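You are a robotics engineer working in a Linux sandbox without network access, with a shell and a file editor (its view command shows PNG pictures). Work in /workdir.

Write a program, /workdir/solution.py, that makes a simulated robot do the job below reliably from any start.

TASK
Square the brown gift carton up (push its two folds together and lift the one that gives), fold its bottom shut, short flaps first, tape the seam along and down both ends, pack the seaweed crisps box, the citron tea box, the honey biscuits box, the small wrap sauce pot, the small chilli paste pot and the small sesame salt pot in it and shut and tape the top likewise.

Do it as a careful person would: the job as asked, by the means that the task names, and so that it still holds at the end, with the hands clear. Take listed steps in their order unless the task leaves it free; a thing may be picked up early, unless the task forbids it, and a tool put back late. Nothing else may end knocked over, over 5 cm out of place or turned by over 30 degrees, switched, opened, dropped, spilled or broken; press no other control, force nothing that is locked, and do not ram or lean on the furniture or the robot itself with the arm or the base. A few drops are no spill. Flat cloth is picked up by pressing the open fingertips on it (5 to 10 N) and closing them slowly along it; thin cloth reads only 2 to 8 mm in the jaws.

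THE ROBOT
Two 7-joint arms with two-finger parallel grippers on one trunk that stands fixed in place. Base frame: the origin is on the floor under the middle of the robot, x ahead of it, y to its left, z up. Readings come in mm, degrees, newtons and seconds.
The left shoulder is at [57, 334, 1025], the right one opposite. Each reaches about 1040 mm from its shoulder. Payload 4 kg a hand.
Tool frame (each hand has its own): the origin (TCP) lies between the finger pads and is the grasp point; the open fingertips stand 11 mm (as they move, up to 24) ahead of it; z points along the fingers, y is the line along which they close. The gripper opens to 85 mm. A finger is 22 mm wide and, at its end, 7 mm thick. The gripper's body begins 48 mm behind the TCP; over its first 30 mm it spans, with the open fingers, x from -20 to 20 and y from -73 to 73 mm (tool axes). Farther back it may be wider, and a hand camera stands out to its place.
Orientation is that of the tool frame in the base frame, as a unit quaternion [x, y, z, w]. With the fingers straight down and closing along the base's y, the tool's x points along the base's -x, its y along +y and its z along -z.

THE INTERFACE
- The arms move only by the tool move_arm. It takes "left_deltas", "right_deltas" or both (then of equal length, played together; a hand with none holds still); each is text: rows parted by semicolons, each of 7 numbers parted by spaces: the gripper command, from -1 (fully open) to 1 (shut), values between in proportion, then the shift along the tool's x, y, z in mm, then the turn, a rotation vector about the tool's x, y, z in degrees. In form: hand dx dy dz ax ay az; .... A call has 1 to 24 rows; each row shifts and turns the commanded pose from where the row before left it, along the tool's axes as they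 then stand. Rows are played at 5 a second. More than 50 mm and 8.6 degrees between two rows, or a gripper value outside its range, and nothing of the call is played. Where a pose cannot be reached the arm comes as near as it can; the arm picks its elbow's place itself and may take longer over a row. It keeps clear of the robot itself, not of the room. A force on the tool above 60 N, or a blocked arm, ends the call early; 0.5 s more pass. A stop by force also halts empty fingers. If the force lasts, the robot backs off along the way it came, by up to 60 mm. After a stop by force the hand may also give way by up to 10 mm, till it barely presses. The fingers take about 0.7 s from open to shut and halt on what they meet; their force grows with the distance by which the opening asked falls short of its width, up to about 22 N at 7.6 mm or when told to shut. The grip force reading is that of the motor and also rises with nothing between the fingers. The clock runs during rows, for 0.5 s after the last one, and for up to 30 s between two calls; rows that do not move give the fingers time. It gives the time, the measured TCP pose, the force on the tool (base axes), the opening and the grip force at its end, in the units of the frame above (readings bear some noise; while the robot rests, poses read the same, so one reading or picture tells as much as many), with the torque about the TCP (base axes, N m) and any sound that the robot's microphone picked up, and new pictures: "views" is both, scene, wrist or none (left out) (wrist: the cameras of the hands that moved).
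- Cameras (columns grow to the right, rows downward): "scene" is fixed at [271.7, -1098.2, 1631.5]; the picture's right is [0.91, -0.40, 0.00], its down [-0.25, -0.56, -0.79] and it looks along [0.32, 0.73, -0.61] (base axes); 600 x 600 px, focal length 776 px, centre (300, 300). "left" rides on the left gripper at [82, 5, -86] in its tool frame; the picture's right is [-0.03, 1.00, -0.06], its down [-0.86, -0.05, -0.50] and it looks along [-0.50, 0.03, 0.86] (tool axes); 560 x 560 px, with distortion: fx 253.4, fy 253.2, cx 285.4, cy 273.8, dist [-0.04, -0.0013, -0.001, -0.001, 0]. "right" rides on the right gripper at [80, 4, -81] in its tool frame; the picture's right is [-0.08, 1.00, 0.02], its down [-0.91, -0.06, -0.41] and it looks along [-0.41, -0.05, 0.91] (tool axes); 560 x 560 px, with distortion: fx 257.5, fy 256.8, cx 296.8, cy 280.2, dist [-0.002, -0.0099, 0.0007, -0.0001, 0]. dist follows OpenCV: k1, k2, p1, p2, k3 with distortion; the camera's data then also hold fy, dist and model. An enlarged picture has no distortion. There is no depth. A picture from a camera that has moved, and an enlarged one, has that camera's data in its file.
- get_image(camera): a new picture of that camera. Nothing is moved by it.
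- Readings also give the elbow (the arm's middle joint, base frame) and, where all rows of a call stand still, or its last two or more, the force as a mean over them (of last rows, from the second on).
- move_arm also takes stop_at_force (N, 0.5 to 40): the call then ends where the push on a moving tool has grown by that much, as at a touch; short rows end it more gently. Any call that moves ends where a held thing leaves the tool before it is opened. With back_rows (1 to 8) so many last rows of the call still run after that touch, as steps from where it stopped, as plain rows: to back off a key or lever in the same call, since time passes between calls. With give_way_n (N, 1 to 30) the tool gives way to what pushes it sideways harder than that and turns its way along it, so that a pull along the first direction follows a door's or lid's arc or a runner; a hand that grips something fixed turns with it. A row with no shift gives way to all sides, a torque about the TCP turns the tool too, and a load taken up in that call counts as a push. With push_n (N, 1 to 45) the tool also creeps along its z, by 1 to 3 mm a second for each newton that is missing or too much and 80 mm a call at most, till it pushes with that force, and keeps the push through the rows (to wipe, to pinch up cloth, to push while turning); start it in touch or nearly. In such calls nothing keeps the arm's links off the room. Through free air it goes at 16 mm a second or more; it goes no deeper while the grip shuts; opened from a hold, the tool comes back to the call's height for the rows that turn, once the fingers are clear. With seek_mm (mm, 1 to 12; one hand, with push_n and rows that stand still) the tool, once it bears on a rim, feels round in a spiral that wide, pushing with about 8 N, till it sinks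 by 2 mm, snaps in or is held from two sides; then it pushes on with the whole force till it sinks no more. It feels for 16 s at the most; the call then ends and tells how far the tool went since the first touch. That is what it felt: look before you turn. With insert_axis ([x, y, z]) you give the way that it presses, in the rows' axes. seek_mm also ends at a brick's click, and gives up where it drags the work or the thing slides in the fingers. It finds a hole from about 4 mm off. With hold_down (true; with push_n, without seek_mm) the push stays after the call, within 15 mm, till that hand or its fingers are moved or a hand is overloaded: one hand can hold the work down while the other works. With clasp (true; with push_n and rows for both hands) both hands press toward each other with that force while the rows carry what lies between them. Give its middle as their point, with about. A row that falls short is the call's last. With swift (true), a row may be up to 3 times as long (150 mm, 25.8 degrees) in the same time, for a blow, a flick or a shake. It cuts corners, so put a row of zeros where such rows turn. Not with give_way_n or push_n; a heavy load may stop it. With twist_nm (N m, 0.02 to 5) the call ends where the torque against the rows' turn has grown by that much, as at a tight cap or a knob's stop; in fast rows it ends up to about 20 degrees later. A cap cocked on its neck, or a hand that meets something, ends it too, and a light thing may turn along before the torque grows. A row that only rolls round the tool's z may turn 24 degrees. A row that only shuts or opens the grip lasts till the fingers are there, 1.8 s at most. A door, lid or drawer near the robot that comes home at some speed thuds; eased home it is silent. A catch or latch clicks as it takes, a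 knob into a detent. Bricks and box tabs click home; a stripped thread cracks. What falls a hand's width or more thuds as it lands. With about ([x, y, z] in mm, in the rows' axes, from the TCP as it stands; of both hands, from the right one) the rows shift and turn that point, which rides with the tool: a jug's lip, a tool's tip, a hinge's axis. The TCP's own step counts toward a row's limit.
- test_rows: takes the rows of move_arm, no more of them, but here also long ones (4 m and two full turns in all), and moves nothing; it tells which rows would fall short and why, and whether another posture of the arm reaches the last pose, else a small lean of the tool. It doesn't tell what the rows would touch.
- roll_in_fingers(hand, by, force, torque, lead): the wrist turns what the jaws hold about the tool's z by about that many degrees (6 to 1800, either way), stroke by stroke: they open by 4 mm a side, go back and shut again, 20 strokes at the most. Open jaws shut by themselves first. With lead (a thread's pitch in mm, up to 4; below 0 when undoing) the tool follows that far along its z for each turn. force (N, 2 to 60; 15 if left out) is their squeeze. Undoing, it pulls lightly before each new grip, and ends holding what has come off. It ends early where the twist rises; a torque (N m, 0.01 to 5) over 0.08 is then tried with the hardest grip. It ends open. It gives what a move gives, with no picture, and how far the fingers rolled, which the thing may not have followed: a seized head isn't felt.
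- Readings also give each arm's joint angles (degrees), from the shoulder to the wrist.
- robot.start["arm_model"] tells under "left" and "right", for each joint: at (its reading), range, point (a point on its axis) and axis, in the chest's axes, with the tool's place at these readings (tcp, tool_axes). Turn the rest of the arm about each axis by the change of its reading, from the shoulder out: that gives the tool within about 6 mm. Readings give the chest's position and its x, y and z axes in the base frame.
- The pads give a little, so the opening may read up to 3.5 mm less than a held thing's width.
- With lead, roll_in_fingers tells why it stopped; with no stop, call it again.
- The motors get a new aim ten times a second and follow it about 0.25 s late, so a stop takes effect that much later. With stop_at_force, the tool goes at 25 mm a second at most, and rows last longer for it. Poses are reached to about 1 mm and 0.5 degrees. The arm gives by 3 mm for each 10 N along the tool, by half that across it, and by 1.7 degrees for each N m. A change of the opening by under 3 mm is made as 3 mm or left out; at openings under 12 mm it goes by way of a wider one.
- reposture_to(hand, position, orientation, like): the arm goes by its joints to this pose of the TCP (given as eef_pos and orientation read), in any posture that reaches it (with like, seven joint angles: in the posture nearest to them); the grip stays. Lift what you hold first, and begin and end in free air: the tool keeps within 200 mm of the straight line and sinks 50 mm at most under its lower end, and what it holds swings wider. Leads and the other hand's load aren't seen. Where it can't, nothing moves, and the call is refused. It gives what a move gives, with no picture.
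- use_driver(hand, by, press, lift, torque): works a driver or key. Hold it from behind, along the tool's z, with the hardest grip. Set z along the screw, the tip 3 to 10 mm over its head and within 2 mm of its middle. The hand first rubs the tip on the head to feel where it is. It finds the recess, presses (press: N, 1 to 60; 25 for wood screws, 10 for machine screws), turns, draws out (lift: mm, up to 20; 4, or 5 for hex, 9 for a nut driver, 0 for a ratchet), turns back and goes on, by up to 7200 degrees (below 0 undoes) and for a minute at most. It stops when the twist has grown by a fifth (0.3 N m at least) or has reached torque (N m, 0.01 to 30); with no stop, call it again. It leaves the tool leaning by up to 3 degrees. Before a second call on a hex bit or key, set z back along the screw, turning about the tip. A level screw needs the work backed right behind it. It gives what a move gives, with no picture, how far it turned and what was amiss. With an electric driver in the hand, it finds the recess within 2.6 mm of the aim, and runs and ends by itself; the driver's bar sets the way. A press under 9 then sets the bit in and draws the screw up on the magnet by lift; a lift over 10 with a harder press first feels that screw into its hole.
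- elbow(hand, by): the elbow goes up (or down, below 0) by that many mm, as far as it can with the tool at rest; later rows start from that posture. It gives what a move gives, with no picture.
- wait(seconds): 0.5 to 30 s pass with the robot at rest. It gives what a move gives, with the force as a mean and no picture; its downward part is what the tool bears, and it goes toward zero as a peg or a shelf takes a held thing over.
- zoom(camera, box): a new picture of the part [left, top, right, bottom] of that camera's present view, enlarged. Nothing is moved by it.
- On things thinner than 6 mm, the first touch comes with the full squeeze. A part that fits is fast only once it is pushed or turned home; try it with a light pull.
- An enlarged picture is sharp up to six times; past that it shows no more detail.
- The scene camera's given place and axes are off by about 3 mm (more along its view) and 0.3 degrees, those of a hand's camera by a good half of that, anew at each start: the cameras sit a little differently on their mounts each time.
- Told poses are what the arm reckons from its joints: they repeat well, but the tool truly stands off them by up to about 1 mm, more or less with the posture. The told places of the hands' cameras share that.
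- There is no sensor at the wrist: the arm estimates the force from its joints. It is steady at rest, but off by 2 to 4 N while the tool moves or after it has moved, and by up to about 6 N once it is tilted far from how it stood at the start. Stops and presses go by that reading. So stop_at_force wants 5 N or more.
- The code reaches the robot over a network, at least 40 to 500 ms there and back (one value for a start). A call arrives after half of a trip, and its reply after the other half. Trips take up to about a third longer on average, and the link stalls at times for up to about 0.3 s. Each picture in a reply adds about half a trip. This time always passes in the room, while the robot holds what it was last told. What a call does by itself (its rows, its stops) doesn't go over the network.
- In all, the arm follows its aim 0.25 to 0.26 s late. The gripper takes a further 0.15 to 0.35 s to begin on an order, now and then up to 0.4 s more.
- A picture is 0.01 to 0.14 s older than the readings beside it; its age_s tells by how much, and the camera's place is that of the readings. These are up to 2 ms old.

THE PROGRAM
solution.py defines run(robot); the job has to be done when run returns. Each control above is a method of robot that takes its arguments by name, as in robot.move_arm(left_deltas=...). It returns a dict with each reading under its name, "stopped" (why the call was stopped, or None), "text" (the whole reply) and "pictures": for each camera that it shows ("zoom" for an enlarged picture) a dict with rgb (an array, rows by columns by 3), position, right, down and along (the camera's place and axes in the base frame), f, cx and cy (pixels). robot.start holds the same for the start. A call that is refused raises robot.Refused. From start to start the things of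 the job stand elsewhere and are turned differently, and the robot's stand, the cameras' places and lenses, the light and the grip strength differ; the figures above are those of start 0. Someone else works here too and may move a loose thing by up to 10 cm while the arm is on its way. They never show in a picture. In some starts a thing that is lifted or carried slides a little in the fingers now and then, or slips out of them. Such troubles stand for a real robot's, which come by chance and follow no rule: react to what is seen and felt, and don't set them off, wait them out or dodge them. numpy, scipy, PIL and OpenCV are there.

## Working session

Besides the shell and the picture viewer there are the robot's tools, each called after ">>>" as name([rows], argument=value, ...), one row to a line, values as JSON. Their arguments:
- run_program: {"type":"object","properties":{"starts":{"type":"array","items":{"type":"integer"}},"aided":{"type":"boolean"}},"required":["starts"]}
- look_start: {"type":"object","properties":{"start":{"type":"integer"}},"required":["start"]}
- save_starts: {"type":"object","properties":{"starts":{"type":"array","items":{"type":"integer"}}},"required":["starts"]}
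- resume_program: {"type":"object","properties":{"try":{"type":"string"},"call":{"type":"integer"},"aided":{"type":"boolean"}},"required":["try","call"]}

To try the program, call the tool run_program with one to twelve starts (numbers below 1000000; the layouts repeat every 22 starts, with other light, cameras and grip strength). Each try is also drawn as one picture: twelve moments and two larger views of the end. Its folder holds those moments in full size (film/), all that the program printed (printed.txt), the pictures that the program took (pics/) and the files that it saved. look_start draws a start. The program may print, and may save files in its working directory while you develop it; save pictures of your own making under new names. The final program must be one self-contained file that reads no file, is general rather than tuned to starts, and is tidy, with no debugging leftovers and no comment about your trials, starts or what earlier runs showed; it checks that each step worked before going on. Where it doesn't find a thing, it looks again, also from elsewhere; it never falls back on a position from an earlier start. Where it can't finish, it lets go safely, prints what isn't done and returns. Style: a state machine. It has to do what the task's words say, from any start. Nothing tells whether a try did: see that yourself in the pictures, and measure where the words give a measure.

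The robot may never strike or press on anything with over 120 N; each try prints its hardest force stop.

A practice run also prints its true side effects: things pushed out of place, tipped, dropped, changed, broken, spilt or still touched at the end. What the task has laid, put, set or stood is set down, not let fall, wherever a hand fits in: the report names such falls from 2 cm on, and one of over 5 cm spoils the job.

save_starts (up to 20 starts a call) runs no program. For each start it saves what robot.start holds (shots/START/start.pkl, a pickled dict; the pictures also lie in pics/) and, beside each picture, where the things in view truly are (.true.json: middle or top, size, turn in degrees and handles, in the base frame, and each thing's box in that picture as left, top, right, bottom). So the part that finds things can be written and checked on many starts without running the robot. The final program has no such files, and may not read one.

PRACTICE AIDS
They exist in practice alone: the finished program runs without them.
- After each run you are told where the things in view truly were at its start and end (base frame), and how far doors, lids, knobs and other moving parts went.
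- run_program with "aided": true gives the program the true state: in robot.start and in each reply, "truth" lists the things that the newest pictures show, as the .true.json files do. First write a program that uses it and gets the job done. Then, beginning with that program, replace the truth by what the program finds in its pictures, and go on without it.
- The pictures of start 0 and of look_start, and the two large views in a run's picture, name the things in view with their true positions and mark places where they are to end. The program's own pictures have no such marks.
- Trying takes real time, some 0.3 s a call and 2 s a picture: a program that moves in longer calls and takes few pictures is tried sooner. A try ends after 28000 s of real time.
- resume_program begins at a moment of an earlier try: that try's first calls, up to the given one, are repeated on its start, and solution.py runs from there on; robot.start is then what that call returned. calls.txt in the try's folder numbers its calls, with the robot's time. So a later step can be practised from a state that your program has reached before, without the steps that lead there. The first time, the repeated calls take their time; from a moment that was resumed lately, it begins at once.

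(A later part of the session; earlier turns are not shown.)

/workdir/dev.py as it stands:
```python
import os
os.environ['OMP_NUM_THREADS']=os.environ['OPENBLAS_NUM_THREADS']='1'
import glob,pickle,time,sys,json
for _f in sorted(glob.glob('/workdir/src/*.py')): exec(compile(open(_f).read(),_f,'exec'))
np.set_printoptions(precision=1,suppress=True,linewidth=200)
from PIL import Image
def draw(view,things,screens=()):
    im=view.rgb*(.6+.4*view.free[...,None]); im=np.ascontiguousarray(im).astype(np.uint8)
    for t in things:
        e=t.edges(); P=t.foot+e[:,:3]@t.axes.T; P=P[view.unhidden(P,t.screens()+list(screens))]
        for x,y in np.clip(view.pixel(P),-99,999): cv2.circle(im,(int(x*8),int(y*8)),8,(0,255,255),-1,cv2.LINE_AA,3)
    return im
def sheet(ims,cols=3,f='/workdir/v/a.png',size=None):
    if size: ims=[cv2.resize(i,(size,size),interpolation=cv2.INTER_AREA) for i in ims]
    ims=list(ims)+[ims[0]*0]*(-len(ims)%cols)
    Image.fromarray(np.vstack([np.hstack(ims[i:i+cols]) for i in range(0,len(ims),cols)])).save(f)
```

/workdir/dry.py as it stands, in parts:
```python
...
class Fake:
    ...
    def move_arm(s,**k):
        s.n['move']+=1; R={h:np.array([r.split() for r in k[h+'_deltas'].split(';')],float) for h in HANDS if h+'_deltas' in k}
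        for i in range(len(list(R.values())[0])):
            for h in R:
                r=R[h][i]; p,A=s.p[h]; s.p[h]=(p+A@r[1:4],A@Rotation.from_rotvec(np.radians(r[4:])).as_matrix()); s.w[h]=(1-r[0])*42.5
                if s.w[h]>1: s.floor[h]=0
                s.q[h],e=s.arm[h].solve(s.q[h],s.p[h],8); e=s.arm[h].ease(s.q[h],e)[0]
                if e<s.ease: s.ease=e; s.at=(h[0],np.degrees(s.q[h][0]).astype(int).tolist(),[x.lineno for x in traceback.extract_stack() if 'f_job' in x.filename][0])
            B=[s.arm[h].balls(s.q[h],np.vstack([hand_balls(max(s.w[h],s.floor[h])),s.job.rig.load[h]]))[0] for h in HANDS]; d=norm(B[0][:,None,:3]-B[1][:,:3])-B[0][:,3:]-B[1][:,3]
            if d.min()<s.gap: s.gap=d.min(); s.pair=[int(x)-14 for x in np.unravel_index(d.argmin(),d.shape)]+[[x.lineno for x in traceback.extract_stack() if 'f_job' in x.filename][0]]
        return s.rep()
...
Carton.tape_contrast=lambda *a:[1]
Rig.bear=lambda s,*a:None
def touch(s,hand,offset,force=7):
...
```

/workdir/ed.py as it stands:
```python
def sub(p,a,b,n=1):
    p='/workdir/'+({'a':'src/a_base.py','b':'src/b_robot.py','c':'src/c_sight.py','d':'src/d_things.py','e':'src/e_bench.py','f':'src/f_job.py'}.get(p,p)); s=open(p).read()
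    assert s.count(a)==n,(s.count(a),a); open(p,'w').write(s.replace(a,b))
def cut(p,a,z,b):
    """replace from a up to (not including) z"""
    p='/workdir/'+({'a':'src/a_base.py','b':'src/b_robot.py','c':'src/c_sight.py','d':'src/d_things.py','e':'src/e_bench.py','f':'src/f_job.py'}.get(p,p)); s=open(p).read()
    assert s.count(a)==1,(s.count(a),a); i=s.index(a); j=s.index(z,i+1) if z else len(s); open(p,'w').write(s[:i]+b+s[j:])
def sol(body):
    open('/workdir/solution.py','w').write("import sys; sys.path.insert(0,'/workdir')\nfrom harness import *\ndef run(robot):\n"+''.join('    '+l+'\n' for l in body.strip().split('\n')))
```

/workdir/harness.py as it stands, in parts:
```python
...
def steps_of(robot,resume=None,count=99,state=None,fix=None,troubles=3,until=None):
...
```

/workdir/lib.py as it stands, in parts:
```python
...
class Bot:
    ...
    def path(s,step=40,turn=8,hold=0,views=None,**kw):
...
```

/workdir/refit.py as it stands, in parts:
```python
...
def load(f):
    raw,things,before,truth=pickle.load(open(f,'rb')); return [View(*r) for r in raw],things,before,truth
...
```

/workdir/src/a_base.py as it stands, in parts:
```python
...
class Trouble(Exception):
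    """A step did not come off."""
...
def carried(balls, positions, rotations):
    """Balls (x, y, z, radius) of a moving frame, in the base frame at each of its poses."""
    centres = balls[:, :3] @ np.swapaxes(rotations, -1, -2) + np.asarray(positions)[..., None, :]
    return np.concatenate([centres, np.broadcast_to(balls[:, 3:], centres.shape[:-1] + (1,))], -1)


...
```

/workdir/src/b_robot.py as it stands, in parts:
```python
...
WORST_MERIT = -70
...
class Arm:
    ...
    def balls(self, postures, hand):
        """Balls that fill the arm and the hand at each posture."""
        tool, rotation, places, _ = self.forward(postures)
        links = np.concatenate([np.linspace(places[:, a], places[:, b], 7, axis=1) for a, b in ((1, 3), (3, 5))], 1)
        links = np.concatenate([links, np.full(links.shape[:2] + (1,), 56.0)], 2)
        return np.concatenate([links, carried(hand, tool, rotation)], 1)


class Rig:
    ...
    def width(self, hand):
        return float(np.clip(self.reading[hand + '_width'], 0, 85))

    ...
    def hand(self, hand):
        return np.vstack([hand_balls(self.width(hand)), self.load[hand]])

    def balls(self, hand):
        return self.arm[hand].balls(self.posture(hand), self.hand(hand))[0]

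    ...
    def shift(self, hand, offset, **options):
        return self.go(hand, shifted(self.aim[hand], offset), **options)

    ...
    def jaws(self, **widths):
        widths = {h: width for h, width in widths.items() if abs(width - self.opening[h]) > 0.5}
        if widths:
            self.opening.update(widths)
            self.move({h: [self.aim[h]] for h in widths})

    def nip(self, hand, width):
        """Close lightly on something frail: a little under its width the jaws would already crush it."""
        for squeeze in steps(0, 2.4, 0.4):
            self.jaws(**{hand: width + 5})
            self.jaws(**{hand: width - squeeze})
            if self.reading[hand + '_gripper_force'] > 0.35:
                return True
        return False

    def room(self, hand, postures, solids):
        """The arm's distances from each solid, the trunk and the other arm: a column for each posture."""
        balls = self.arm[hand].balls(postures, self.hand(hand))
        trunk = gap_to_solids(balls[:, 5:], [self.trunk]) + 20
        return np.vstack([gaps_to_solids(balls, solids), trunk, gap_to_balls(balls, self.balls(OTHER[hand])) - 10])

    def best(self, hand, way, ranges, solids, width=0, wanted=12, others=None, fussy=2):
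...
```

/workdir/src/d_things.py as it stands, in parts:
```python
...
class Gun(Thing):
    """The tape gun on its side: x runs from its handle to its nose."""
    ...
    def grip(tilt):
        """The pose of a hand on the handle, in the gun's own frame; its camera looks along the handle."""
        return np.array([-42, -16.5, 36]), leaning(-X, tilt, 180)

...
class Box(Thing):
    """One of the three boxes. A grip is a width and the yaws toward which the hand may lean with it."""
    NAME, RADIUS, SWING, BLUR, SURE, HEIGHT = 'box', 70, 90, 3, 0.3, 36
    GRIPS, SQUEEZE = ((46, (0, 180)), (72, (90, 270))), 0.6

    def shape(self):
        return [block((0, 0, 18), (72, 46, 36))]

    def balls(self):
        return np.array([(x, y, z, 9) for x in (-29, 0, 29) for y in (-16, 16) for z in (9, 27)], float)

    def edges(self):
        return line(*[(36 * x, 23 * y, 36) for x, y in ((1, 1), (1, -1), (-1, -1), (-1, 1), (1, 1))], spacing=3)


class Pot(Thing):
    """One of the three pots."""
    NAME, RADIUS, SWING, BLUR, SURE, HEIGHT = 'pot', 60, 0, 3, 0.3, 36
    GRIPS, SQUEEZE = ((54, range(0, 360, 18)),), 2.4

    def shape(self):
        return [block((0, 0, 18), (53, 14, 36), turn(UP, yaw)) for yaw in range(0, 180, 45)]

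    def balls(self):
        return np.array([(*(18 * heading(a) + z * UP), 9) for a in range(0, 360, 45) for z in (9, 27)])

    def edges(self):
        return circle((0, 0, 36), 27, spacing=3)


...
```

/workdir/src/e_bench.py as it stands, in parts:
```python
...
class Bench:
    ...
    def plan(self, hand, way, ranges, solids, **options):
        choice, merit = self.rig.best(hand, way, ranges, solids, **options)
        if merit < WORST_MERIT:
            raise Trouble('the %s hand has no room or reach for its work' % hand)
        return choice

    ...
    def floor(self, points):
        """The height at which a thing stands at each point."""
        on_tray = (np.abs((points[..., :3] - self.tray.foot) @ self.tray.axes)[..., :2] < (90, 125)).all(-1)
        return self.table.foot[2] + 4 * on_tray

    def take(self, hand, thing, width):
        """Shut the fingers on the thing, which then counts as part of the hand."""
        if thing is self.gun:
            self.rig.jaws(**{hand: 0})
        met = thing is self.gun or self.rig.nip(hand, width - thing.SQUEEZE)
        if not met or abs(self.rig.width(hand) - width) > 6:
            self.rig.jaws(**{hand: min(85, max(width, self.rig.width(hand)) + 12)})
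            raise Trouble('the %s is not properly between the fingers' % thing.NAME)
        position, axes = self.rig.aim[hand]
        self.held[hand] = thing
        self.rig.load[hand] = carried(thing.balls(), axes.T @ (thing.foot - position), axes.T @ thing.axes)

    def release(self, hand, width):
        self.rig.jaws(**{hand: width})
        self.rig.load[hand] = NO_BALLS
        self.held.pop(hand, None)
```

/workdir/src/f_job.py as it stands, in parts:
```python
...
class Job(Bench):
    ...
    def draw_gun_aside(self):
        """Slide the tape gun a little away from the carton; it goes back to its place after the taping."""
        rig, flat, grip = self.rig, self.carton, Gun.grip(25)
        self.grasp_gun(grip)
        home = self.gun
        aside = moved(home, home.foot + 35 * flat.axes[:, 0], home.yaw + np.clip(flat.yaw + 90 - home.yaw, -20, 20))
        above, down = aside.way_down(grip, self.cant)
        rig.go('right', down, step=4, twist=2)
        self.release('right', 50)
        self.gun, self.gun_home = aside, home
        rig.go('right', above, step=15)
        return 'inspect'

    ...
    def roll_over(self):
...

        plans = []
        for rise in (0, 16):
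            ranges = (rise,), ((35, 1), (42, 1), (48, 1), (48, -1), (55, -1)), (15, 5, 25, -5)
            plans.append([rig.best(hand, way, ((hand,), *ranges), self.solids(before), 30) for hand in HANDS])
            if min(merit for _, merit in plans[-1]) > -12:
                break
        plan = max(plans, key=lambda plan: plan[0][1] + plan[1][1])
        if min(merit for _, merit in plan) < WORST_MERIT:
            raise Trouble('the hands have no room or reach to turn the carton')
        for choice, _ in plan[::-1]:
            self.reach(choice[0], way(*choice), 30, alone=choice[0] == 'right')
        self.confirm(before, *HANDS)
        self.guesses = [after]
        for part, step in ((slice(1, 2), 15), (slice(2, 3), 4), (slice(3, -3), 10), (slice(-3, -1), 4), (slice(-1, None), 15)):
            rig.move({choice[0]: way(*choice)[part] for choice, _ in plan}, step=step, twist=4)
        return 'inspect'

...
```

```bash
cd /workdir && cat > /tmp/e.py <<'EOF'
import sys; sys.path.insert(0,'/workdir')
from ed import *
cut('b','    def nip(','    def room','''    def nip(self, hand, width):
        """Close lightly on something frail: much more than a millimetre under its width the jaws would crush it."""
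        for squeeze in (0.6, 0.8, 1):
            self.jaws(**{hand: width + 4})
            self.jaws(**{hand: width - squeeze})
            if self.reading[hand + '_gripper_force'] > 0.35:
                return True
        return False

    def squeeze(self, hand, width, by):
        """Ask for less than the width; tells whether the fingers were halted near it."""
        self.jaws(**{hand: width - by})
        return abs(self.width(hand) - width) < 5.5

''')
sub('d',"""    GRIPS, SQUEEZE = ((46, (0, 180)), (72, (90, 270))), 0.6""","""    GRIPS = ((46, (0, 180)), (72, (90, 270)))""")
sub('d',"""    GRIPS, SQUEEZE = ((54, range(0, 360, 18)),), 2.4""","""    GRIPS = ((54, range(0, 360, 18)),)""")
cut('e','        """Shut the fingers on the thing','    def release','''        """Grip the thing as firmly as it will bear; it then counts as part of the hand."""
        rig = self.rig
        if not (rig.nip(hand, width) if isinstance(thing, Box) else rig.squeeze(hand, width, 7 if isinstance(thing, Pot) else width)):
            rig.jaws(**{hand: min(85, max(width, rig.width(hand)) + 12)})
            raise Trouble('the %s is not properly between the fingers' % thing.NAME)
        position, axes = rig.aim[hand]
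        self.held[hand] = thing
        rig.load[hand] = carried(thing.balls(), axes.T @ (thing.foot - position), axes.T @ thing.axes)

''')
sol("steps_of(robot,troubles=8)")
EOF
python3 /tmp/e.py
timeout 560 ./py dry.py 2>&1 | sed 's/armgap 15\[0, 77, 42.\]//' | cut -c1-330
```

```text
0 b17/0|TROUBLE the pot is not properly between the fingers @['pack549', 'pick_up568', 'take45', 'take166']
1 b27/0|roll_over: r.way(0,(55,-1),5)=-33|TROUBLE the pot is not properly between the fingers @['pack549', 'pick_up568', 'take45', 'take166']
2 b17/0|TROUBLE the pot is not properly between the fingers @['pack549', 'pick_up568', 'take45', 'take166']
3 b27/0|tape: l.steadyNone=-inf elbow|roll_over: r.way(0,(48,1),5)=-27|TROUBLE the pot is not properly between the fingers @['pack549', 'pick_up568', 'take45', 'take166']
4 b22/0|TROUBLE the pot is not properly between the fingers @['pack549', 'pick_up568', 'take45', 'take166']
5 b22/0|TROUBLE the pot is not properly between the fingers @['pack549', 'pick_up568', 'take45', 'take166']
6 b27/0|TROUBLE the pot is not properly between the fingers @['pack549', 'pick_up568', 'take45', 'take166']
7 b27/-10|TROUBLE the pot is not properly between the fingers @['pack549', 'pick_up568', 'take45', 'take166']
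8 b22/0|TROUBLE the pot is not properly between the fingers @['pack549', 'pick_up568', 'take45', 'take166']
9 b22/0|TROUBLE the pot is not properly between the fingers @['pack549', 'pick_up568', 'take45', 'take166']
10 b22/0|TROUBLE the pot is not properly between the fingers @['pack549', 'pick_up568', 'take45', 'take166']
11 b17/0|roll_over: r.way(0,(48,1),5)=-36 r.way(16,(55,-1),-5)=-84|TROUBLE the pot is not properly between the fingers @['pack549', 'pick_up568', 'take45', 'take166']
12 b22/0|TROUBLE the pot is not properly between the fingers @['pack549', 'pick_up568', 'take45', 'take166']
13 b22/0|TROUBLE the pot is not properly between the fingers @['pack549', 'pick_up568', 'take45', 'take166']
14 b22/0|TROUBLE the pot is not properly between the fingers @['pack549', 'pick_up568', 'take45', 'take166']
15 b22/0|roll_over: r.way(0,(55,-1),5)=-41|TROUBLE the pot is not properly between the fingers @['pack549', 'pick_up568', 'take45', 'take166']
16 b27/0|TROUBLE the pot is not properly between the fingers @['pack549', 'pick_up568', 'take45', 'take166']
17 b27/0|TROUBLE the pot is not properly between the fingers @['pack549', 'pick_up568', 'take45', 'take166']
18 b22/0|TROUBLE the pot is not properly between the fingers @['pack549', 'pick_up568', 'take45', 'take166']
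19 b22/0|TROUBLE the pot is not properly between the fingers @['pack549', 'pick_up568', 'take45', 'take166']
20 b22/0|TROUBLE the pot is not properly between the fingers @['pack549', 'pick_up568', 'take45', 'take166']
21 b27/0|TROUBLE the pot is not properly between the fingers @['pack549', 'pick_up568', 'take45', 'take166']
```

```bash
cd /workdir && python3 - <<'EOF'
from ed import *
sub('dry.py',"if s.w[h]>1: s.floor[h]=0","if s.w[h]>s.floor[h]+5: s.floor[h]=0")
sub('dry.py',"Rig.bear=lambda s,*a:None","Rig.bear=lambda s,h,p,d,*a:a and s.shift(h,p*7*(abs(p[2])<.5))")
sub('f',"""        if min(merit for _, merit in plan) < WORST_MERIT:
            raise""","""        merit = min(plan[0][1], plan[1][1])
        if merit < -45 and not self.gun_home:
            return 'draw_gun_aside'
        if merit < WORST_MERIT:
            raise""")
sub('f',"""        rig, flat, grip = self.rig, self.carton, Gun.grip(25)""","""        rig, carton, grip = self.rig, self.carton, Gun.grip(25)""")
sub('f',"""35 * flat.axes[:, 0], home.yaw + np.clip(flat.yaw + 90""","""35 * carton.axes[:, 0], home.yaw + np.clip(carton.yaw + 90""")
EOF
timeout 560 ./py dry.py 2>&1 | sed 's/tape: armgap 1[3-5]\[0, 77, 4..\]//' | cut -c1-230 | tr '\n' ' '
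```

```text
0 b17/0|b22/0| 1 b27/0|b27/0| 2 b17/0|b22/0| 3 b27/0|tape: armgap 13[-4, -6, 451]|b27/0|tape: l.steadyNone=-inf elbow armgap 15[0, 77, 429] 4 b22/0|b22/0| 5 b22/0|b22/0| 6 b27/0|b22/0| 7 b27/-10|b22/-10 8 b22/0|b22/0| 9 b22/0|b22/0| 10 b22/0|b22/0| 11 b17/0|roll_over: r.way(0,(48,1),5)=-32 r.way(16,(55,-1),5)=-22|b22/0| 12 b22/0|b22/0| 13 b22/0|b17/0| 14 b22/0|b22/0| 15 b22/0|roll_over: r.way(0,(55,-1),5)=-68 r.way(16,(55,-1),5)=-21|b22/0| 16 b27/0|b22/0| 17 b27/0|roll_over: r.way(0,(55,-1),5)=-21|b22/0| 18 b22/0|b22/0| 19 b22/0|b22/0| 20 b22/0|b22/0| 21 b27/0|b22/0| 
```

>>> run_program(starts=[25,33,37,39,42,43,45,60], aided=true)

```text
start 25: the program ran to its end; ended at 663 s after 257 calls; force stops 0; side effects: gift carton back bottom is still touched; gift carton front bottom is still touched; gift gun is still touched; picture: runs/054_start25/film.png
truly, at the start (base frame, mm): brown gift carton middle [630.0, -364.0, 735.0], turned -102.0 degrees; seaweed crisps box middle [736.0, -89.0, 755.0], turned -132.0 degrees; brown gift carton inside top [591.0, -356.0, 817.0], turned -102.0 degrees; citron tea box middle [691.0, -151.0, 755.0], turned 145.0 degrees; honey biscuits box middle [761.0, -7.0, 755.0], turned -25.0 degrees; small wrap sauce pot middle [692.0, 34.0, 755.0], turned -154.0 degrees; small chilli paste pot middle [629.0, -97.0, 755.0], turned 115.0 degrees; small sesame salt pot middle [650.0, -27.0, 755.0], turned 130.0 degrees; brown gift carton back bottom flap middle [513.0, -503.0, 744.0], turned to 0.0 degrees (shut 90.0, open 0.0); brown gift carton front bottom flap middle [546.0, -346.0, 735.0], turned to 0.0 degrees (shut 90.0, open 0.0); brown gift carton left bottom flap middle [555.0,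 -323.0, 742.0], turned to 0.0 degrees (shut 90.0, open 0.0); brown gift carton back wall middle [598.0, -521.0, 744.0], turned to 178.0 degrees (shut 90.0, open 0.0); brown gift carton left wall middle [635.0, -340.0, 742.0], turned to 2.0 degrees (shut 90.0, open 0.0); brown gift carton back top flap middle [682.0, -538.0, 744.0], turned to 0.0 degrees (shut 90.0, open 0.0); brown gift carton left top flap middle [716.0, -356.0, 742.0], turned to 0.0 degrees (shut 90.0, open 0.0); brown gift carton front top flap middle [715.0, -382.0, 735.0], turned to 0.0 degrees (shut 90.0, open 0.0)
truly, at the end (base frame, mm): brown gift carton middle [527.0, -355.0, 860.0], turned -90.0 degrees; seaweed crisps box middle [736.0, -89.0, 755.0], turned -132.0 degrees; citron tea box middle [691.0, -151.0, 755.0], turned 145.0 degrees; honey biscuits box middle [761.0, -7.0, 755.0], turned -25.0 degrees; small wrap sauce pot middle [692.0, 34.0, 755.0], turned -154.0 degrees; small chilli paste pot middle [629.0, -97.0, 755.0], turned 115.0 degrees; small sesame salt pot middle [650.0, -27.0, 755.0], turned 130.0 degrees; brown gift carton left bottom flap middle [609.0, -288.0, 902.0], turned to 89.6 degrees (shut 90.0, open 0.0); red tape gun middle [622.0, -673.0, 968.0], turned 73.0 degrees; brown gift carton front bottom flap middle [568.0, -354.0, 907.0], turned to 88.1 degrees (shut 90.0, open 0.0); brown gift carton left wall middle [609.0, -247.0, 860.0], turned to 90.1 degrees (shut 90.0, open 0.0); brown gift carton back bottom flap middle [650.0, -354.0, 907.0], turned to 88.1 degrees (shut 90.0, open 0.0); brown gift carton back wall middle [691.0, -354.0, 860.0], turned to 90.0 degrees (shut 90.0, open 0.0); brown gift carton right bottom flap middle [609.0, -420.0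, 902.0], turned to 89.6 degrees (shut 90.0, open 0.0); brown gift carton left top flap middle [609.0, -247.0, 777.0], turned to -0.0 degrees (shut 90.0, open 0.0); brown gift carton right wall middle [610.0, -461.0, 860.0], turned to 90.1 degrees (shut 90.0, open 0.0)
truly, parts that move: brown gift carton back bottom flap turns from 90 (shut) to 0 (open) degrees: 0 at the start, 0 to 90.1 on the way, 88.1 at the end; brown gift carton front bottom flap turns from 90 (shut) to 0 (open) degrees: 0 at the start, -0.4 to 88.6 on the way, 88.1 at the end; brown gift carton left bottom flap turns from 90 (shut) to 0 (open) degrees: 0 at the start, 0 to 91.7 on the way, 89.6 at the end; brown gift carton back wall turns from 90 (shut) to 0 (open) degrees: 178 at the start, 45 to 178 on the way, 90 at the end; brown gift carton left wall turns from 90 (shut) to 0 (open) degrees: 2 at the start, 2 to 91 on the way, 90.1 at the end; brown gift carton back top flap turns from 90 (shut) to 0 (open) degrees: 0 at the start, 0 to 3.2 on the way, 0.7 at the end; brown gift carton left top flap turns from 90 (shut) to 0 (open) degrees: 0 at the start, 0 to 0 on the way, -0 at the end; brown gift carton front top flap turns from 90 (shut) to 0 (open) degrees: 0 at the start, 0 to 0.9 on the way, 0.4 at the end

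start 33: the program ran to its end; ended at 715 s after 245 calls; force stops 0; side effects: gift carton back bottom is still touched; gift carton front bottom is still touched; gift gun is still touched; picture: runs/054_start33/film.png
truly, at the start (base frame, mm): brown gift carton middle [685.0, -283.0, 745.0], turned -112.0 degrees; seaweed crisps box middle [799.0, 54.0, 765.0], turned 89.0 degrees; brown gift carton inside top [649.0, -269.0, 827.0], turned -112.0 degrees; citron tea box middle [715.0, 46.0, 765.0], turned -54.0 degrees; honey biscuits box middle [622.0, 28.0, 765.0], turned 100.0 degrees; small wrap sauce pot middle [713.0, -57.0, 765.0], turned -65.0 degrees; small chilli paste pot middle [641.0, -47.0, 765.0], turned 47.0 degrees; small sesame salt pot middle [797.0, -29.0, 765.0], turned -39.0 degrees; brown gift carton back bottom flap middle [546.0, -400.0, 755.0], turned to 0.0 degrees (shut 90.0, open 0.0); brown gift carton front bottom flap middle [605.0, -251.0, 745.0], turned to 0.0 degrees (shut 90.0, open 0.0); brown gift carton left bottom flap middle [618.0, -230.0, 752.0], turned to 0.0 degrees (shut 90.0, open 0.0); brown gift carton back wall middle [626.0, -432.0, 755.0], turned to 178.0 degrees (shut 90.0, open 0.0); brown gift carton left wall middle [695.0, -260.0, 752.0], turned to 2.0 degrees (shut 90.0, open 0.0); goods tray middle [718.0, 3.0, 749.0], turned -85.0 degrees; brown gift carton back top flap middle [706.0, -464.0, 755.0], turned to 0.0 degrees (shut 90.0, open 0.0); brown gift carton left top flap middle [771.0, -291.0, 752.0], turned to 0.0 degrees (shut 90.0, open 0.0)
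truly, at the end (base frame, mm): brown gift carton middle [580.0, -261.0, 870.0], turned -93.0 degrees; seaweed crisps box middle [799.0, 54.0, 765.0], turned 89.0 degrees; citron tea box middle [715.0, 46.0, 765.0], turned -54.0 degrees; honey biscuits box middle [622.0, 28.0, 765.0], turned 100.0 degrees; small wrap sauce pot middle [713.0, -57.0, 765.0], turned -65.0 degrees; small chilli paste pot middle [641.0, -47.0, 765.0], turned 47.0 degrees; small sesame salt pot middle [797.0, -29.0, 765.0], turned -39.0 degrees; brown gift carton left bottom flap middle [665.0, -201.0, 912.0], turned to 89.7 degrees (shut 90.0, open 0.0); brown gift carton back bottom flap middle [703.0, -270.0, 916.0], turned to 89.3 degrees (shut 90.0, open 0.0); brown gift carton front bottom flap middle [621.0, -263.0, 916.0], turned to 90.0 degrees (shut 90.0, open 0.0); red tape gun middle [664.0, -588.0, 981.0], turned 66.0 degrees; brown gift carton left wall middle [668.0, -160.0, 870.0], turned to 89.1 degrees (shut 90.0, open 0.0); brown gift carton back wall middle [744.0, -272.0, 870.0], turned to 90.9 degrees (shut 90.0, open 0.0); brown gift carton left top flap middle [668.0, -160.0, 788.0], turned to -0.1 degrees (shut 90.0, open 0.0); brown gift carton right wall middle [656.0, -373.0, 870.0], turned to 89.1 degrees (shut 90.0, open 0.0); brown gift carton back top flap middle [743.0, -272.0, 784.0], turned to 1.1 degrees (shut 90.0, open 0.0)
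truly, parts that move: brown gift carton back bottom flap turns from 90 (shut) to 0 (open) degrees: 0 at the start, 0 to 90 on the way, 89.3 at the end; brown gift carton front bottom flap turns from 90 (shut) to 0 (open) degrees: 0 at the start, -0.4 to 90 on the way, 90 at the end; brown gift carton left bottom flap turns from 90 (shut) to 0 (open) degrees: 0 at the start, 0 to 92.6 on the way, 89.7 at the end; brown gift carton back wall turns from 90 (shut) to 0 (open) degrees: 178 at the start, 45 to 178 on the way, 90.9 at the end; brown gift carton left wall turns from 90 (shut) to 0 (open) degrees: 2 at the start, 2 to 91 on the way, 89.1 at the end; brown gift carton back top flap turns from 90 (shut) to 0 (open) degrees: 0 at the start, -0.1 to 3 on the way, 1.1 at the end; brown gift carton left top flap turns from 90 (shut) to 0 (open) degrees: 0 at the start, -0.1 to 0 on the way, -0.1 at the end; brown gift carton front top flap turns from 90 (shut) to 0 (open) degrees: 0 at the start, -0.2 to 1.4 on the way, 1.4 at the end

start 37: the program ran to its end; ended at 1277 s after 506 calls; force stops 0; side effects: none; picture: runs/054_start37/film.png
truly, at the start (base frame, mm): brown gift carton middle [662.0, -56.0, 737.0], turned -101.0 degrees; seaweed crisps box middle [763.0, 211.0, 757.0], turned -83.0 degrees; brown gift carton inside top [623.0, -48.0, 819.0], turned -101.0 degrees; citron tea box middle [608.0, 213.0, 757.0], turned 91.0 degrees; honey biscuits box middle [682.0, 228.0, 757.0], turned 9.0 degrees; small wrap sauce pot middle [592.0, 117.0, 757.0], turned -13.0 degrees; small chilli paste pot middle [779.0, 123.0, 757.0], turned 145.0 degrees; small sesame salt pot middle [676.0, 145.0, 757.0], turned 70.0 degrees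; brown gift carton back bottom flap middle [546.0, -196.0, 746.0], turned to 0.0 degrees (shut 90.0, open 0.0); brown gift carton front bottom flap middle [577.0, -39.0, 737.0], turned to 0.0 degrees (shut 90.0, open 0.0); brown gift carton left bottom flap middle [586.0, -15.0, 744.0], turned to 0.0 degrees (shut 90.0, open 0.0); brown gift carton right bottom flap middle [545.0, -221.0, 740.0], turned to -0.0 degrees (shut 90.0, open 0.0); brown gift carton back wall middle [630.0, -213.0, 746.0], turned to 178.0 degrees (shut 90.0, open 0.0); brown gift carton left wall middle [667.0, -31.0, 744.0], turned to 2.0 degrees (shut 90.0, open 0.0); goods tray middle [684.0, 176.0, 741.0], turned -91.0 degrees; brown gift carton right wall middle [625.0, -238.0, 740.0], turned to 2.0 degrees (shut 90.0, open 0.0)
truly, at the end (base frame, mm): brown gift carton middle [748.0, -108.0, 783.0], turned -81.0 degrees; seaweed crisps box middle [669.0, -125.0, 794.0], turned -170.0 degrees; brown gift carton inside top [668.0, -121.0, 743.0], turned -81.0 degrees; citron tea box middle [660.0, -69.0, 796.0], turned -171.0 degrees; honey biscuits box middle [678.0, -176.0, 796.0], turned 9.0 degrees; small wrap sauce pot middle [669.0, -122.0, 758.0], turned 178.0 degrees; small chilli paste pot middle [658.0, -65.0, 760.0], turned -157.0 degrees; small sesame salt pot middle [679.0, -181.0, 760.0], turned -21.0 degrees
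truly, parts that move: brown gift carton back bottom flap turns from 90 (shut) to 0 (open) degrees: 0 at the start, 0 to 90.3 on the way, 90 at the end; brown gift carton front bottom flap turns from 90 (shut) to 0 (open) degrees: 0 at the start, -0.1 to 90.3 on the way, 90 at the end; brown gift carton left bottom flap turns from 90 (shut) to 0 (open) degrees: 0 at the start, 0 to 91.7 on the way, 89.7 at the end; brown gift carton right bottom flap turns from 90 (shut) to 0 (open) degrees: -0 at the start, -0 to 91.4 on the way, 89.7 at the end; brown gift carton back wall turns from 90 (shut) to 0 (open) degrees: 178 at the start, 45 to 178 on the way, 92 at the end; brown gift carton left wall turns from 90 (shut) to 0 (open) degrees: 2 at the start, 2 to 90.6 on the way, 88 at the end; brown gift carton right wall turns from 90 (shut) to 0 (open) degrees: 2 at the start, 2 to 135 on the way, 88 at the end; brown gift carton right top flap turns from 90 (shut) to 0 (open) degrees: -0 at the start, -0 to 91.7 on the way, 90 at the end

start 39: the program ran to its end; ended at 632 s after 255 calls; force stops 0; side effects: gift carton back bottom is still touched; gift carton front bottom is still touched; gift gun is still touched; picture: runs/054_start39/film.png
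truly, at the start (base frame, mm): brown gift carton middle [656.0, -323.0, 744.0], turned -98.0 degrees; seaweed crisps box middle [758.0, 35.0, 765.0], turned 90.0 degrees; brown gift carton inside top [617.0, -317.0, 826.0], turned -98.0 degrees; citron tea box middle [763.0, -40.0, 765.0], turned 7.0 degrees; honey biscuits box middle [771.0, -100.0, 765.0], turned 7.0 degrees; small wrap sauce pot middle [698.0, -133.0, 765.0], turned 27.0 degrees; small chilli paste pot middle [666.0, -54.0, 765.0], turned 65.0 degrees; small sesame salt pot middle [662.0, 26.0, 765.0], turned 43.0 degrees; goods tray middle [724.0, -39.0, 749.0], turned -171.0 degrees; brown gift carton left bottom flap middle [578.0, -286.0, 751.0], turned to 0.0 degrees (shut 90.0, open 0.0); brown gift carton front bottom flap middle [570.0, -310.0, 744.0], turned to 0.0 degrees (shut 90.0, open 0.0); brown gift carton back bottom flap middle [548.0, -469.0, 754.0], turned to 0.0 degrees (shut 90.0, open 0.0); brown gift carton left wall middle [659.0, -298.0, 751.0], turned to 2.0 degrees (shut 90.0, open 0.0); brown gift carton right bottom flap middle [548.0, -494.0, 747.0], turned to -0.0 degrees (shut 90.0, open 0.0); brown gift carton back wall middle [633.0, -481.0, 754.0], turned to 178.0 degrees (shut 90.0, open 0.0); brown gift carton right wall middle [630.0, -506.0, 747.0], turned to 2.0 degrees (shut 90.0, open 0.0)
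truly, at the end (base frame, mm): brown gift carton middle [563.0, -317.0, 869.0], turned -93.0 degrees; seaweed crisps box middle [758.0, 35.0, 765.0], turned 90.0 degrees; brown gift carton inside top [645.0, -321.0, 909.0], turned -93.0 degrees; citron tea box middle [763.0, -40.0, 765.0], turned 7.0 degrees; honey biscuits box middle [771.0, -100.0, 765.0], turned 7.0 degrees; small wrap sauce pot middle [698.0, -133.0, 765.0], turned 27.0 degrees; small chilli paste pot middle [666.0, -54.0, 765.0], turned 65.0 degrees; small sesame salt pot middle [662.0, 26.0, 765.0], turned 43.0 degrees; brown gift carton left bottom flap middle [648.0, -257.0, 911.0], turned to 89.7 degrees (shut 90.0, open 0.0); brown gift carton left wall middle [651.0, -216.0, 869.0], turned to 88.7 degrees (shut 90.0, open 0.0); red tape gun middle [645.0, -638.0, 978.0], turned 63.0 degrees; brown gift carton front bottom flap middle [604.0, -319.0, 915.0], turned to 90.0 degrees (shut 90.0, open 0.0); brown gift carton back bottom flap middle [686.0, -327.0, 915.0], turned to 89.5 degrees (shut 90.0, open 0.0); brown gift carton back wall middle [726.0, -329.0, 869.0], turned to 91.3 degrees (shut 90.0, open 0.0); brown gift carton right bottom flap middle [642.0, -389.0, 911.0], turned to 89.7 degrees (shut 90.0, open 0.0); brown gift carton left top flap middle [651.0, -216.0, 787.0], turned to -0.1 degrees (shut 90.0, open 0.0)
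truly, parts that move: brown gift carton left bottom flap turns from 90 (shut) to 0 (open) degrees: 0 at the start, 0 to 91.9 on the way, 89.7 at the end; brown gift carton front bottom flap turns from 90 (shut) to 0 (open) degrees: 0 at the start, 0 to 90 on the way, 90 at the end; brown gift carton back bottom flap turns from 90 (shut) to 0 (open) degrees: 0 at the start, 0 to 90 on the way, 89.5 at the end; brown gift carton left wall turns from 90 (shut) to 0 (open) degrees: 2 at the start, 2 to 91.2 on the way, 88.7 at the end; brown gift carton right bottom flap turns from 90 (shut) to 0 (open) degrees: -0 at the start, -0 to 91.4 on the way, 89.7 at the end; brown gift carton back wall turns from 90 (shut) to 0 (open) degrees: 178 at the start, 45 to 178 on the way, 91.3 at the end; brown gift carton right wall turns from 90 (shut) to 0 (open) degrees: 2 at the start, 2 to 135 on the way, 88.7 at the end; brown gift carton back top flap turns from 90 (shut) to 0 (open) degrees: 0 at the start, 0 to 2.9 on the way, 1.4 at the end

start 42: the program ran to its end; ended at 1374 s after 552 calls; force stops 0; side effects: gift tray was pushed out of place; picture: runs/054_start42/film.png
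truly, at the start (base frame, mm): brown gift carton middle [672.0, -316.0, 734.0], turned -124.0 degrees; seaweed crisps box middle [799.0, -65.0, 754.0], turned 126.0 degrees; brown gift carton inside top [640.0, -294.0, 815.0], turned -124.0 degrees; citron tea box middle [711.0, -60.0, 754.0], turned 84.0 degrees; honey biscuits box middle [629.0, -47.0, 754.0], turned -102.0 degrees; small wrap sauce pot middle [740.0, 17.0, 754.0], turned 63.0 degrees; small chilli paste pot middle [812.0, 16.0, 754.0], turned -68.0 degrees; small sesame salt pot middle [647.0, 37.0, 754.0], turned 103.0 degrees; brown gift carton back bottom flap middle [512.0, -400.0, 743.0], turned to 0.0 degrees (shut 90.0, open 0.0); brown gift carton right bottom flap middle [501.0, -423.0, 736.0], turned to -0.0 degrees (shut 90.0, open 0.0); brown gift carton back wall middle [583.0, -448.0, 743.0], turned to 178.0 degrees (shut 90.0, open 0.0); brown gift carton front bottom flap middle [601.0, -267.0, 734.0], turned to 0.0 degrees (shut 90.0, open 0.0); brown gift carton left bottom flap middle [618.0, -249.0, 740.0], turned to 0.0 degrees (shut 90.0, open 0.0); brown gift carton left wall middle [686.0, -295.0, 740.0], turned to 2.0 degrees (shut 90.0, open 0.0); brown gift carton back top flap middle [655.0, -496.0, 743.0], turned to 0.0 degrees (shut 90.0, open 0.0); brown gift carton front top flap middle [744.0, -364.0, 734.0], turned to 0.0 degrees (shut 90.0, open 0.0)
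truly, at the end (base frame, mm): brown gift carton middle [701.0, -161.0, 779.0], turned -95.0 degrees; seaweed crisps box middle [623.0, -161.0, 789.0], turned 177.0 degrees; brown gift carton inside top [619.0, -154.0, 740.0], turned -95.0 degrees; citron tea box middle [627.0, -107.0, 793.0], turned 176.0 degrees; honey biscuits box middle [623.0, -213.0, 793.0], turned 0.0 degrees; small wrap sauce pot middle [626.0, -98.0, 757.0], turned 93.0 degrees; small chilli paste pot middle [623.0, -155.0, 753.0], turned -67.0 degrees; small sesame salt pot middle [623.0, -220.0, 757.0], turned -87.0 degrees; brown gift carton right wall middle [609.0, -261.0, 779.0], turned to 89.4 degrees (shut 90.0, open 0.0); brown gift carton right top flap middle [613.0, -220.0, 821.0], turned to 90.0 degrees (shut 90.0, open 0.0)
truly, parts that move: brown gift carton back bottom flap turns from 90 (shut) to 0 (open) degrees: 0 at the start, 0 to 90.2 on the way, 90 at the end; brown gift carton right bottom flap turns from 90 (shut) to 0 (open) degrees: -0 at the start, -0 to 91.7 on the way, 89.7 at the end; brown gift carton back wall turns from 90 (shut) to 0 (open) degrees: 178 at the start, 45 to 178 on the way, 90.6 at the end; brown gift carton front bottom flap turns from 90 (shut) to 0 (open) degrees: 0 at the start, 0 to 90.3 on the way, 90 at the end; brown gift carton left bottom flap turns from 90 (shut) to 0 (open) degrees: 0 at the start, 0 to 91.7 on the way, 89.7 at the end; brown gift carton left wall turns from 90 (shut) to 0 (open) degrees: 2 at the start, 2 to 90.9 on the way, 89.4 at the end; brown gift carton back top flap turns from 90 (shut) to 0 (open) degrees: 0 at the start, 0 to 90.3 on the way, 90.3 at the end; brown gift carton front top flap turns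 from 90 (shut) to 0 (open) degrees: 0 at the start, 0 to 90.3 on the way, 90.3 at the end
The tape does not cover the seam and both ends; taping again.

start 43: the program ran to its end; ended at 657 s after 270 calls; force stops 0; side effects: gift carton back bottom is still touched; gift carton front bottom is still touched; gift gun is still touched; picture: runs/054_start43/film.png
truly, at the start (base frame, mm): brown gift carton middle [655.0, -278.0, 751.0], turned -70.0 degrees; seaweed crisps box middle [630.0, 51.0, 771.0], turned -85.0 degrees; brown gift carton inside top [618.0, -291.0, 833.0], turned -70.0 degrees; citron tea box middle [786.0, -12.0, 771.0], turned 61.0 degrees; honey biscuits box middle [711.0, 24.0, 771.0], turned 7.0 degrees; small wrap sauce pot middle [612.0, -28.0, 771.0], turned -38.0 degrees; small chilli paste pot middle [740.0, -89.0, 771.0], turned -52.0 degrees; small sesame salt pot middle [676.0, -49.0, 771.0], turned 14.0 degrees; brown gift carton left bottom flap middle [569.0, -283.0, 758.0], turned to 0.0 degrees (shut 90.0, open 0.0); brown gift carton front bottom flap middle [574.0, -308.0, 751.0], turned to 0.0 degrees (shut 90.0, open 0.0); brown gift carton left wall middle [646.0, -254.0, 758.0], turned to 2.0 degrees (shut 90.0, open 0.0); goods tray middle [698.0, -17.0, 755.0], turned -108.0 degrees; brown gift carton back bottom flap middle [629.0, -458.0, 761.0], turned to 0.0 degrees (shut 90.0, open 0.0); brown gift carton left top flap middle [724.0, -226.0, 758.0], turned to 0.0 degrees (shut 90.0, open 0.0); brown gift carton back wall middle [710.0, -428.0, 761.0], turned to 178.0 degrees (shut 90.0, open 0.0); brown gift carton front top flap middle [736.0, -248.0, 751.0], turned to 0.0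 degrees (shut 90.0, open 0.0)
truly, at the end (base frame, mm): brown gift carton middle [552.0, -281.0, 876.0], turned -92.0 degrees; seaweed crisps box middle [630.0, 51.0, 771.0], turned -85.0 degrees; brown gift carton inside top [634.0, -283.0, 915.0], turned -92.0 degrees; citron tea box middle [786.0, -12.0, 771.0], turned 61.0 degrees; honey biscuits box middle [711.0, 24.0, 771.0], turned 7.0 degrees; small wrap sauce pot middle [612.0, -28.0, 771.0], turned -38.0 degrees; small chilli paste pot middle [740.0, -89.0, 771.0], turned -52.0 degrees; small sesame salt pot middle [676.0, -49.0, 771.0], turned 14.0 degrees; brown gift carton left bottom flap middle [635.0, -219.0, 918.0], turned to 89.7 degrees (shut 90.0, open 0.0); brown gift carton left wall middle [637.0, -178.0, 876.0], turned to 88.6 degrees (shut 90.0, open 0.0); red tape gun middle [639.0, -604.0, 986.0], turned 65.0 degrees; brown gift carton front bottom flap middle [593.0, -282.0, 922.0], turned to 90.0 degrees (shut 90.0, open 0.0); brown gift carton back bottom flap middle [675.0, -288.0, 922.0], turned to 89.8 degrees (shut 90.0, open 0.0); brown gift carton back wall middle [716.0, -289.0, 876.0], turned to 91.4 degrees (shut 90.0, open 0.0); brown gift carton right bottom flap middle [633.0, -351.0, 918.0], turned to 89.7 degrees (shut 90.0, open 0.0); brown gift carton left top flap middle [637.0, -178.0, 793.0], turned to -0.0 degrees (shut 90.0, open 0.0)
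truly, parts that move: brown gift carton left bottom flap turns from 90 (shut) to 0 (open) degrees: 0 at the start, 0 to 92.8 on the way, 89.7 at the end; brown gift carton front bottom flap turns from 90 (shut) to 0 (open) degrees: 0 at the start, -0.3 to 90 on the way, 90 at the end; brown gift carton left wall turns from 90 (shut) to 0 (open) degrees: 2 at the start, 2 to 91.2 on the way, 88.6 at the end; brown gift carton back bottom flap turns from 90 (shut) to 0 (open) degrees: 0 at the start, 0 to 90 on the way, 89.8 at the end; brown gift carton left top flap turns from 90 (shut) to 0 (open) degrees: 0 at the start, 0 to 0 on the way, -0 at the end; brown gift carton back wall turns from 90 (shut) to 0 (open) degrees: 178 at the start, 45 to 178 on the way, 91.4 at the end; brown gift carton front top flap turns from 90 (shut) to 0 (open) degrees: 0 at the start, -0.1 to 1.4 on the way, 1.4 at the end; brown gift carton back top flap turns from 90 (shut) to 0 (open) degrees: 0 at the start, 0 to 2.6 on the way, 0.9 at the end

start 45: the program ran to its end; ended at 795 s after 329 calls; force stops 0; side effects: none; picture: runs/054_start45/film.png
truly, at the start (base frame, mm): brown gift carton middle [568.0, -277.0, 736.0], turned -86.0 degrees; seaweed crisps box middle [611.0, -18.0, 756.0], turned 73.0 degrees; brown gift carton inside top [528.0, -280.0, 818.0], turned -86.0 degrees; citron tea box middle [684.0, -15.0, 756.0], turned -86.0 degrees; honey biscuits box middle [761.0, -20.0, 756.0], turned 72.0 degrees; small wrap sauce pot middle [761.0, -110.0, 756.0], turned 91.0 degrees; small chilli paste pot middle [693.0, -95.0, 756.0], turned -102.0 degrees; small sesame salt pot middle [612.0, -99.0, 756.0], turned 130.0 degrees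; brown gift carton back wall middle [578.0, -437.0, 745.0], turned to 178.0 degrees (shut 90.0, open 0.0); brown gift carton back bottom flap middle [492.0, -443.0, 745.0], turned to 0.0 degrees (shut 90.0, open 0.0); brown gift carton back top flap middle [665.0, -431.0, 745.0], turned to 0.0 degrees (shut 90.0, open 0.0); red tape gun middle [607.0, -634.0, 763.0], turned -37.0 degrees; brown gift carton front bottom flap middle [482.0, -283.0, 736.0], turned to 0.0 degrees (shut 90.0, open 0.0); brown gift carton left wall middle [566.0, -252.0, 743.0], turned to 2.0 degrees (shut 90.0, open 0.0); brown gift carton left bottom flap middle [484.0, -258.0, 743.0], turned to 0.0 degrees (shut 90.0, open 0.0); brown gift carton front top flap middle [654.0, -272.0, 736.0], turned to 0.0 degrees (shut 90.0, open 0.0)
truly, at the end (base frame, mm): brown gift carton middle [507.0, -342.0, 861.0], turned -91.0 degrees; seaweed crisps box middle [611.0, -18.0, 756.0], turned 73.0 degrees; brown gift carton inside top [589.0, -343.0, 900.0], turned -91.0 degrees; citron tea box middle [684.0, -15.0, 756.0], turned -86.0 degrees; honey biscuits box middle [761.0, -20.0, 756.0], turned 72.0 degrees; small wrap sauce pot middle [761.0, -110.0, 756.0], turned 91.0 degrees; small chilli paste pot middle [693.0, -95.0, 756.0], turned -102.0 degrees; small sesame salt pot middle [612.0, -99.0, 756.0], turned 130.0 degrees; brown gift carton front bottom flap middle [548.0, -343.0, 906.0], turned to 90.3 degrees (shut 90.0, open 0.0); brown gift carton left bottom flap middle [589.0, -277.0, 902.0], turned to 90.0 degrees (shut 90.0, open 0.0); brown gift carton right bottom flap middle [588.0, -409.0, 902.0], turned to 90.0 degrees (shut 90.0, open 0.0); brown gift carton left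 wall middle [590.0, -236.0, 861.0], turned to 89.7 degrees (shut 90.0, open 0.0); brown gift carton right wall middle [587.0, -450.0, 861.0], turned to 89.7 degrees (shut 90.0, open 0.0); brown gift carton back bottom flap middle [630.0, -344.0, 906.0], turned to 90.3 degrees (shut 90.0, open 0.0); brown gift carton front top flap middle [507.0, -342.0, 774.0], turned to 0.8 degrees (shut 90.0, open 0.0); brown gift carton left top flap middle [590.0, -236.0, 778.0], turned to -0.0 degrees (shut 90.0, open 0.0)
truly, parts that move: brown gift carton back wall turns from 90 (shut) to 0 (open) degrees: 178 at the start, 45 to 178 on the way, 90.3 at the end; brown gift carton back bottom flap turns from 90 (shut) to 0 (open) degrees: 0 at the start, -3.3 to 90.3 on the way, 90.3 at the end; brown gift carton back top flap turns from 90 (shut) to 0 (open) degrees: 0 at the start, 0 to 3.1 on the way, 0.8 at the end; brown gift carton front bottom flap turns from 90 (shut) to 0 (open) degrees: 0 at the start, -0.4 to 90.3 on the way, 90.3 at the end; brown gift carton left wall turns from 90 (shut) to 0 (open) degrees: 2 at the start, 2 to 90.9 on the way, 89.7 at the end; brown gift carton left bottom flap turns from 90 (shut) to 0 (open) degrees: 0 at the start, 0 to 92.2 on the way, 90 at the end; brown gift carton front top flap turns from 90 (shut) to 0 (open) degrees: 0 at the start, -0.1 to 0.8 on the way, 0.8 at the end; brown gift carton left top flap turns from 90 (shut) to 0 (open) degrees: 0 at the start, 0 to 0 on the way, -0 at the end

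start 60: the program ran to its end; ended at 204 s after 95 calls; force stops 0; side effects: none; picture: runs/054_start60/film.png
truly, at the start (base frame, mm): brown gift carton middle [653.0, -242.0, 745.0], turned -118.0 degrees; seaweed crisps box middle [761.0, -25.0, 765.0], turned -118.0 degrees; brown gift carton inside top [618.0, -223.0, 826.0], turned -118.0 degrees; citron tea box middle [669.0, -2.0, 765.0], turned -154.0 degrees; honey biscuits box middle [592.0, -8.0, 765.0], turned -85.0 degrees; small wrap sauce pot middle [671.0, 75.0, 765.0], turned -144.0 degrees; small chilli paste pot middle [595.0, 72.0, 765.0], turned -139.0 degrees; small sesame salt pot middle [759.0, 58.0, 765.0], turned 12.0 degrees; brown gift carton back bottom flap middle [501.0, -342.0, 754.0], turned to 0.0 degrees (shut 90.0, open 0.0); brown gift carton front bottom flap middle [576.0, -201.0, 745.0], turned to 0.0 degrees (shut 90.0, open 0.0); brown gift carton left bottom flap middle [592.0, -181.0, 751.0], turned to 0.0 degrees (shut 90.0, open 0.0); brown gift carton right bottom flap middle [493.0, -366.0, 747.0], turned to -0.0 degrees (shut 90.0, open 0.0); brown gift carton back wall middle [578.0, -383.0, 754.0], turned to 178.0 degrees (shut 90.0, open 0.0); brown gift carton left wall middle [664.0, -219.0, 751.0], turned to 2.0 degrees (shut 90.0, open 0.0); brown gift carton back top flap middle [654.0, -423.0, 754.0], turned to 0.0 degrees (shut 90.0, open 0.0); brown gift carton left top flap middle [737.0, -258.0, 751.0], turned to 0.0 degrees (shut 90.0, open 0.0)
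truly, at the end (base frame, mm): brown gift carton middle [666.0, -217.0, 745.0], turned -114.0 degrees; seaweed crisps box middle [761.0, -25.0, 765.0], turned -118.0 degrees; brown gift carton inside top [629.0, -201.0, 826.0], turned -114.0 degrees; citron tea box middle [669.0, -2.0, 765.0], turned -154.0 degrees; honey biscuits box middle [592.0, -8.0, 765.0], turned -85.0 degrees; small wrap sauce pot middle [671.0, 75.0, 765.0], turned -144.0 degrees; small chilli paste pot middle [595.0, 72.0, 765.0], turned -139.0 degrees; small sesame salt pot middle [759.0, 58.0, 765.0], turned 12.0 degrees; brown gift carton left bottom flap middle [600.0, -161.0, 751.0], turned to 0.0 degrees (shut 90.0, open 0.0); brown gift carton right bottom flap middle [516.0, -353.0, 747.0], turned to -0.0 degrees (shut 90.0, open 0.0); brown gift carton back bottom flap middle [523.0, -329.0, 754.0], turned to 0.0 degrees (shut 90.0, open 0.0); brown gift carton front bottom flap middle [587.0, -182.0, 745.0], turned to 0.0 degrees (shut 90.0, open 0.0); brown gift carton back wall middle [602.0, -363.0, 754.0], turned to 178.0 degrees (shut 90.0, open 0.0); brown gift carton left wall middle [676.0, -194.0, 751.0], turned to 2.0 degrees (shut 90.0, open 0.0); goods tray middle [681.0, 27.0, 749.0], turned 84.0 degrees; brown gift carton back top flap middle [681.0, -398.0, 754.0], turned to 0.0 degrees (shut 90.0, open 0.0)
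truly, parts that move: brown gift carton back bottom flap turns from 90 (shut) to 0 (open) degrees: 0 at the start, 0 to 0 on the way, 0 at the end; brown gift carton front bottom flap turns from 90 (shut) to 0 (open) degrees: 0 at the start, 0 to 0 on the way, 0 at the end; brown gift carton left bottom flap turns from 90 (shut) to 0 (open) degrees: 0 at the start, 0 to 0 on the way, 0 at the end; brown gift carton right bottom flap turns from 90 (shut) to 0 (open) degrees: -0 at the start, -0 to -0 on the way, -0 at the end; brown gift carton back wall turns from 90 (shut) to 0 (open) degrees: 178 at the start, 178 to 178 on the way, 178 at the end; brown gift carton left wall turns from 90 (shut) to 0 (open) degrees: 2 at the start, 2 to 2 on the way, 2 at the end; brown gift carton back top flap turns from 90 (shut) to 0 (open) degrees: 0 at the start, -0.1 to 0 on the way, 0 at the end; brown gift carton left top flap turns from 90 (shut) to 0 (open) degrees: 0 at the start, 0 to 0 on the way, 0 at the end
```

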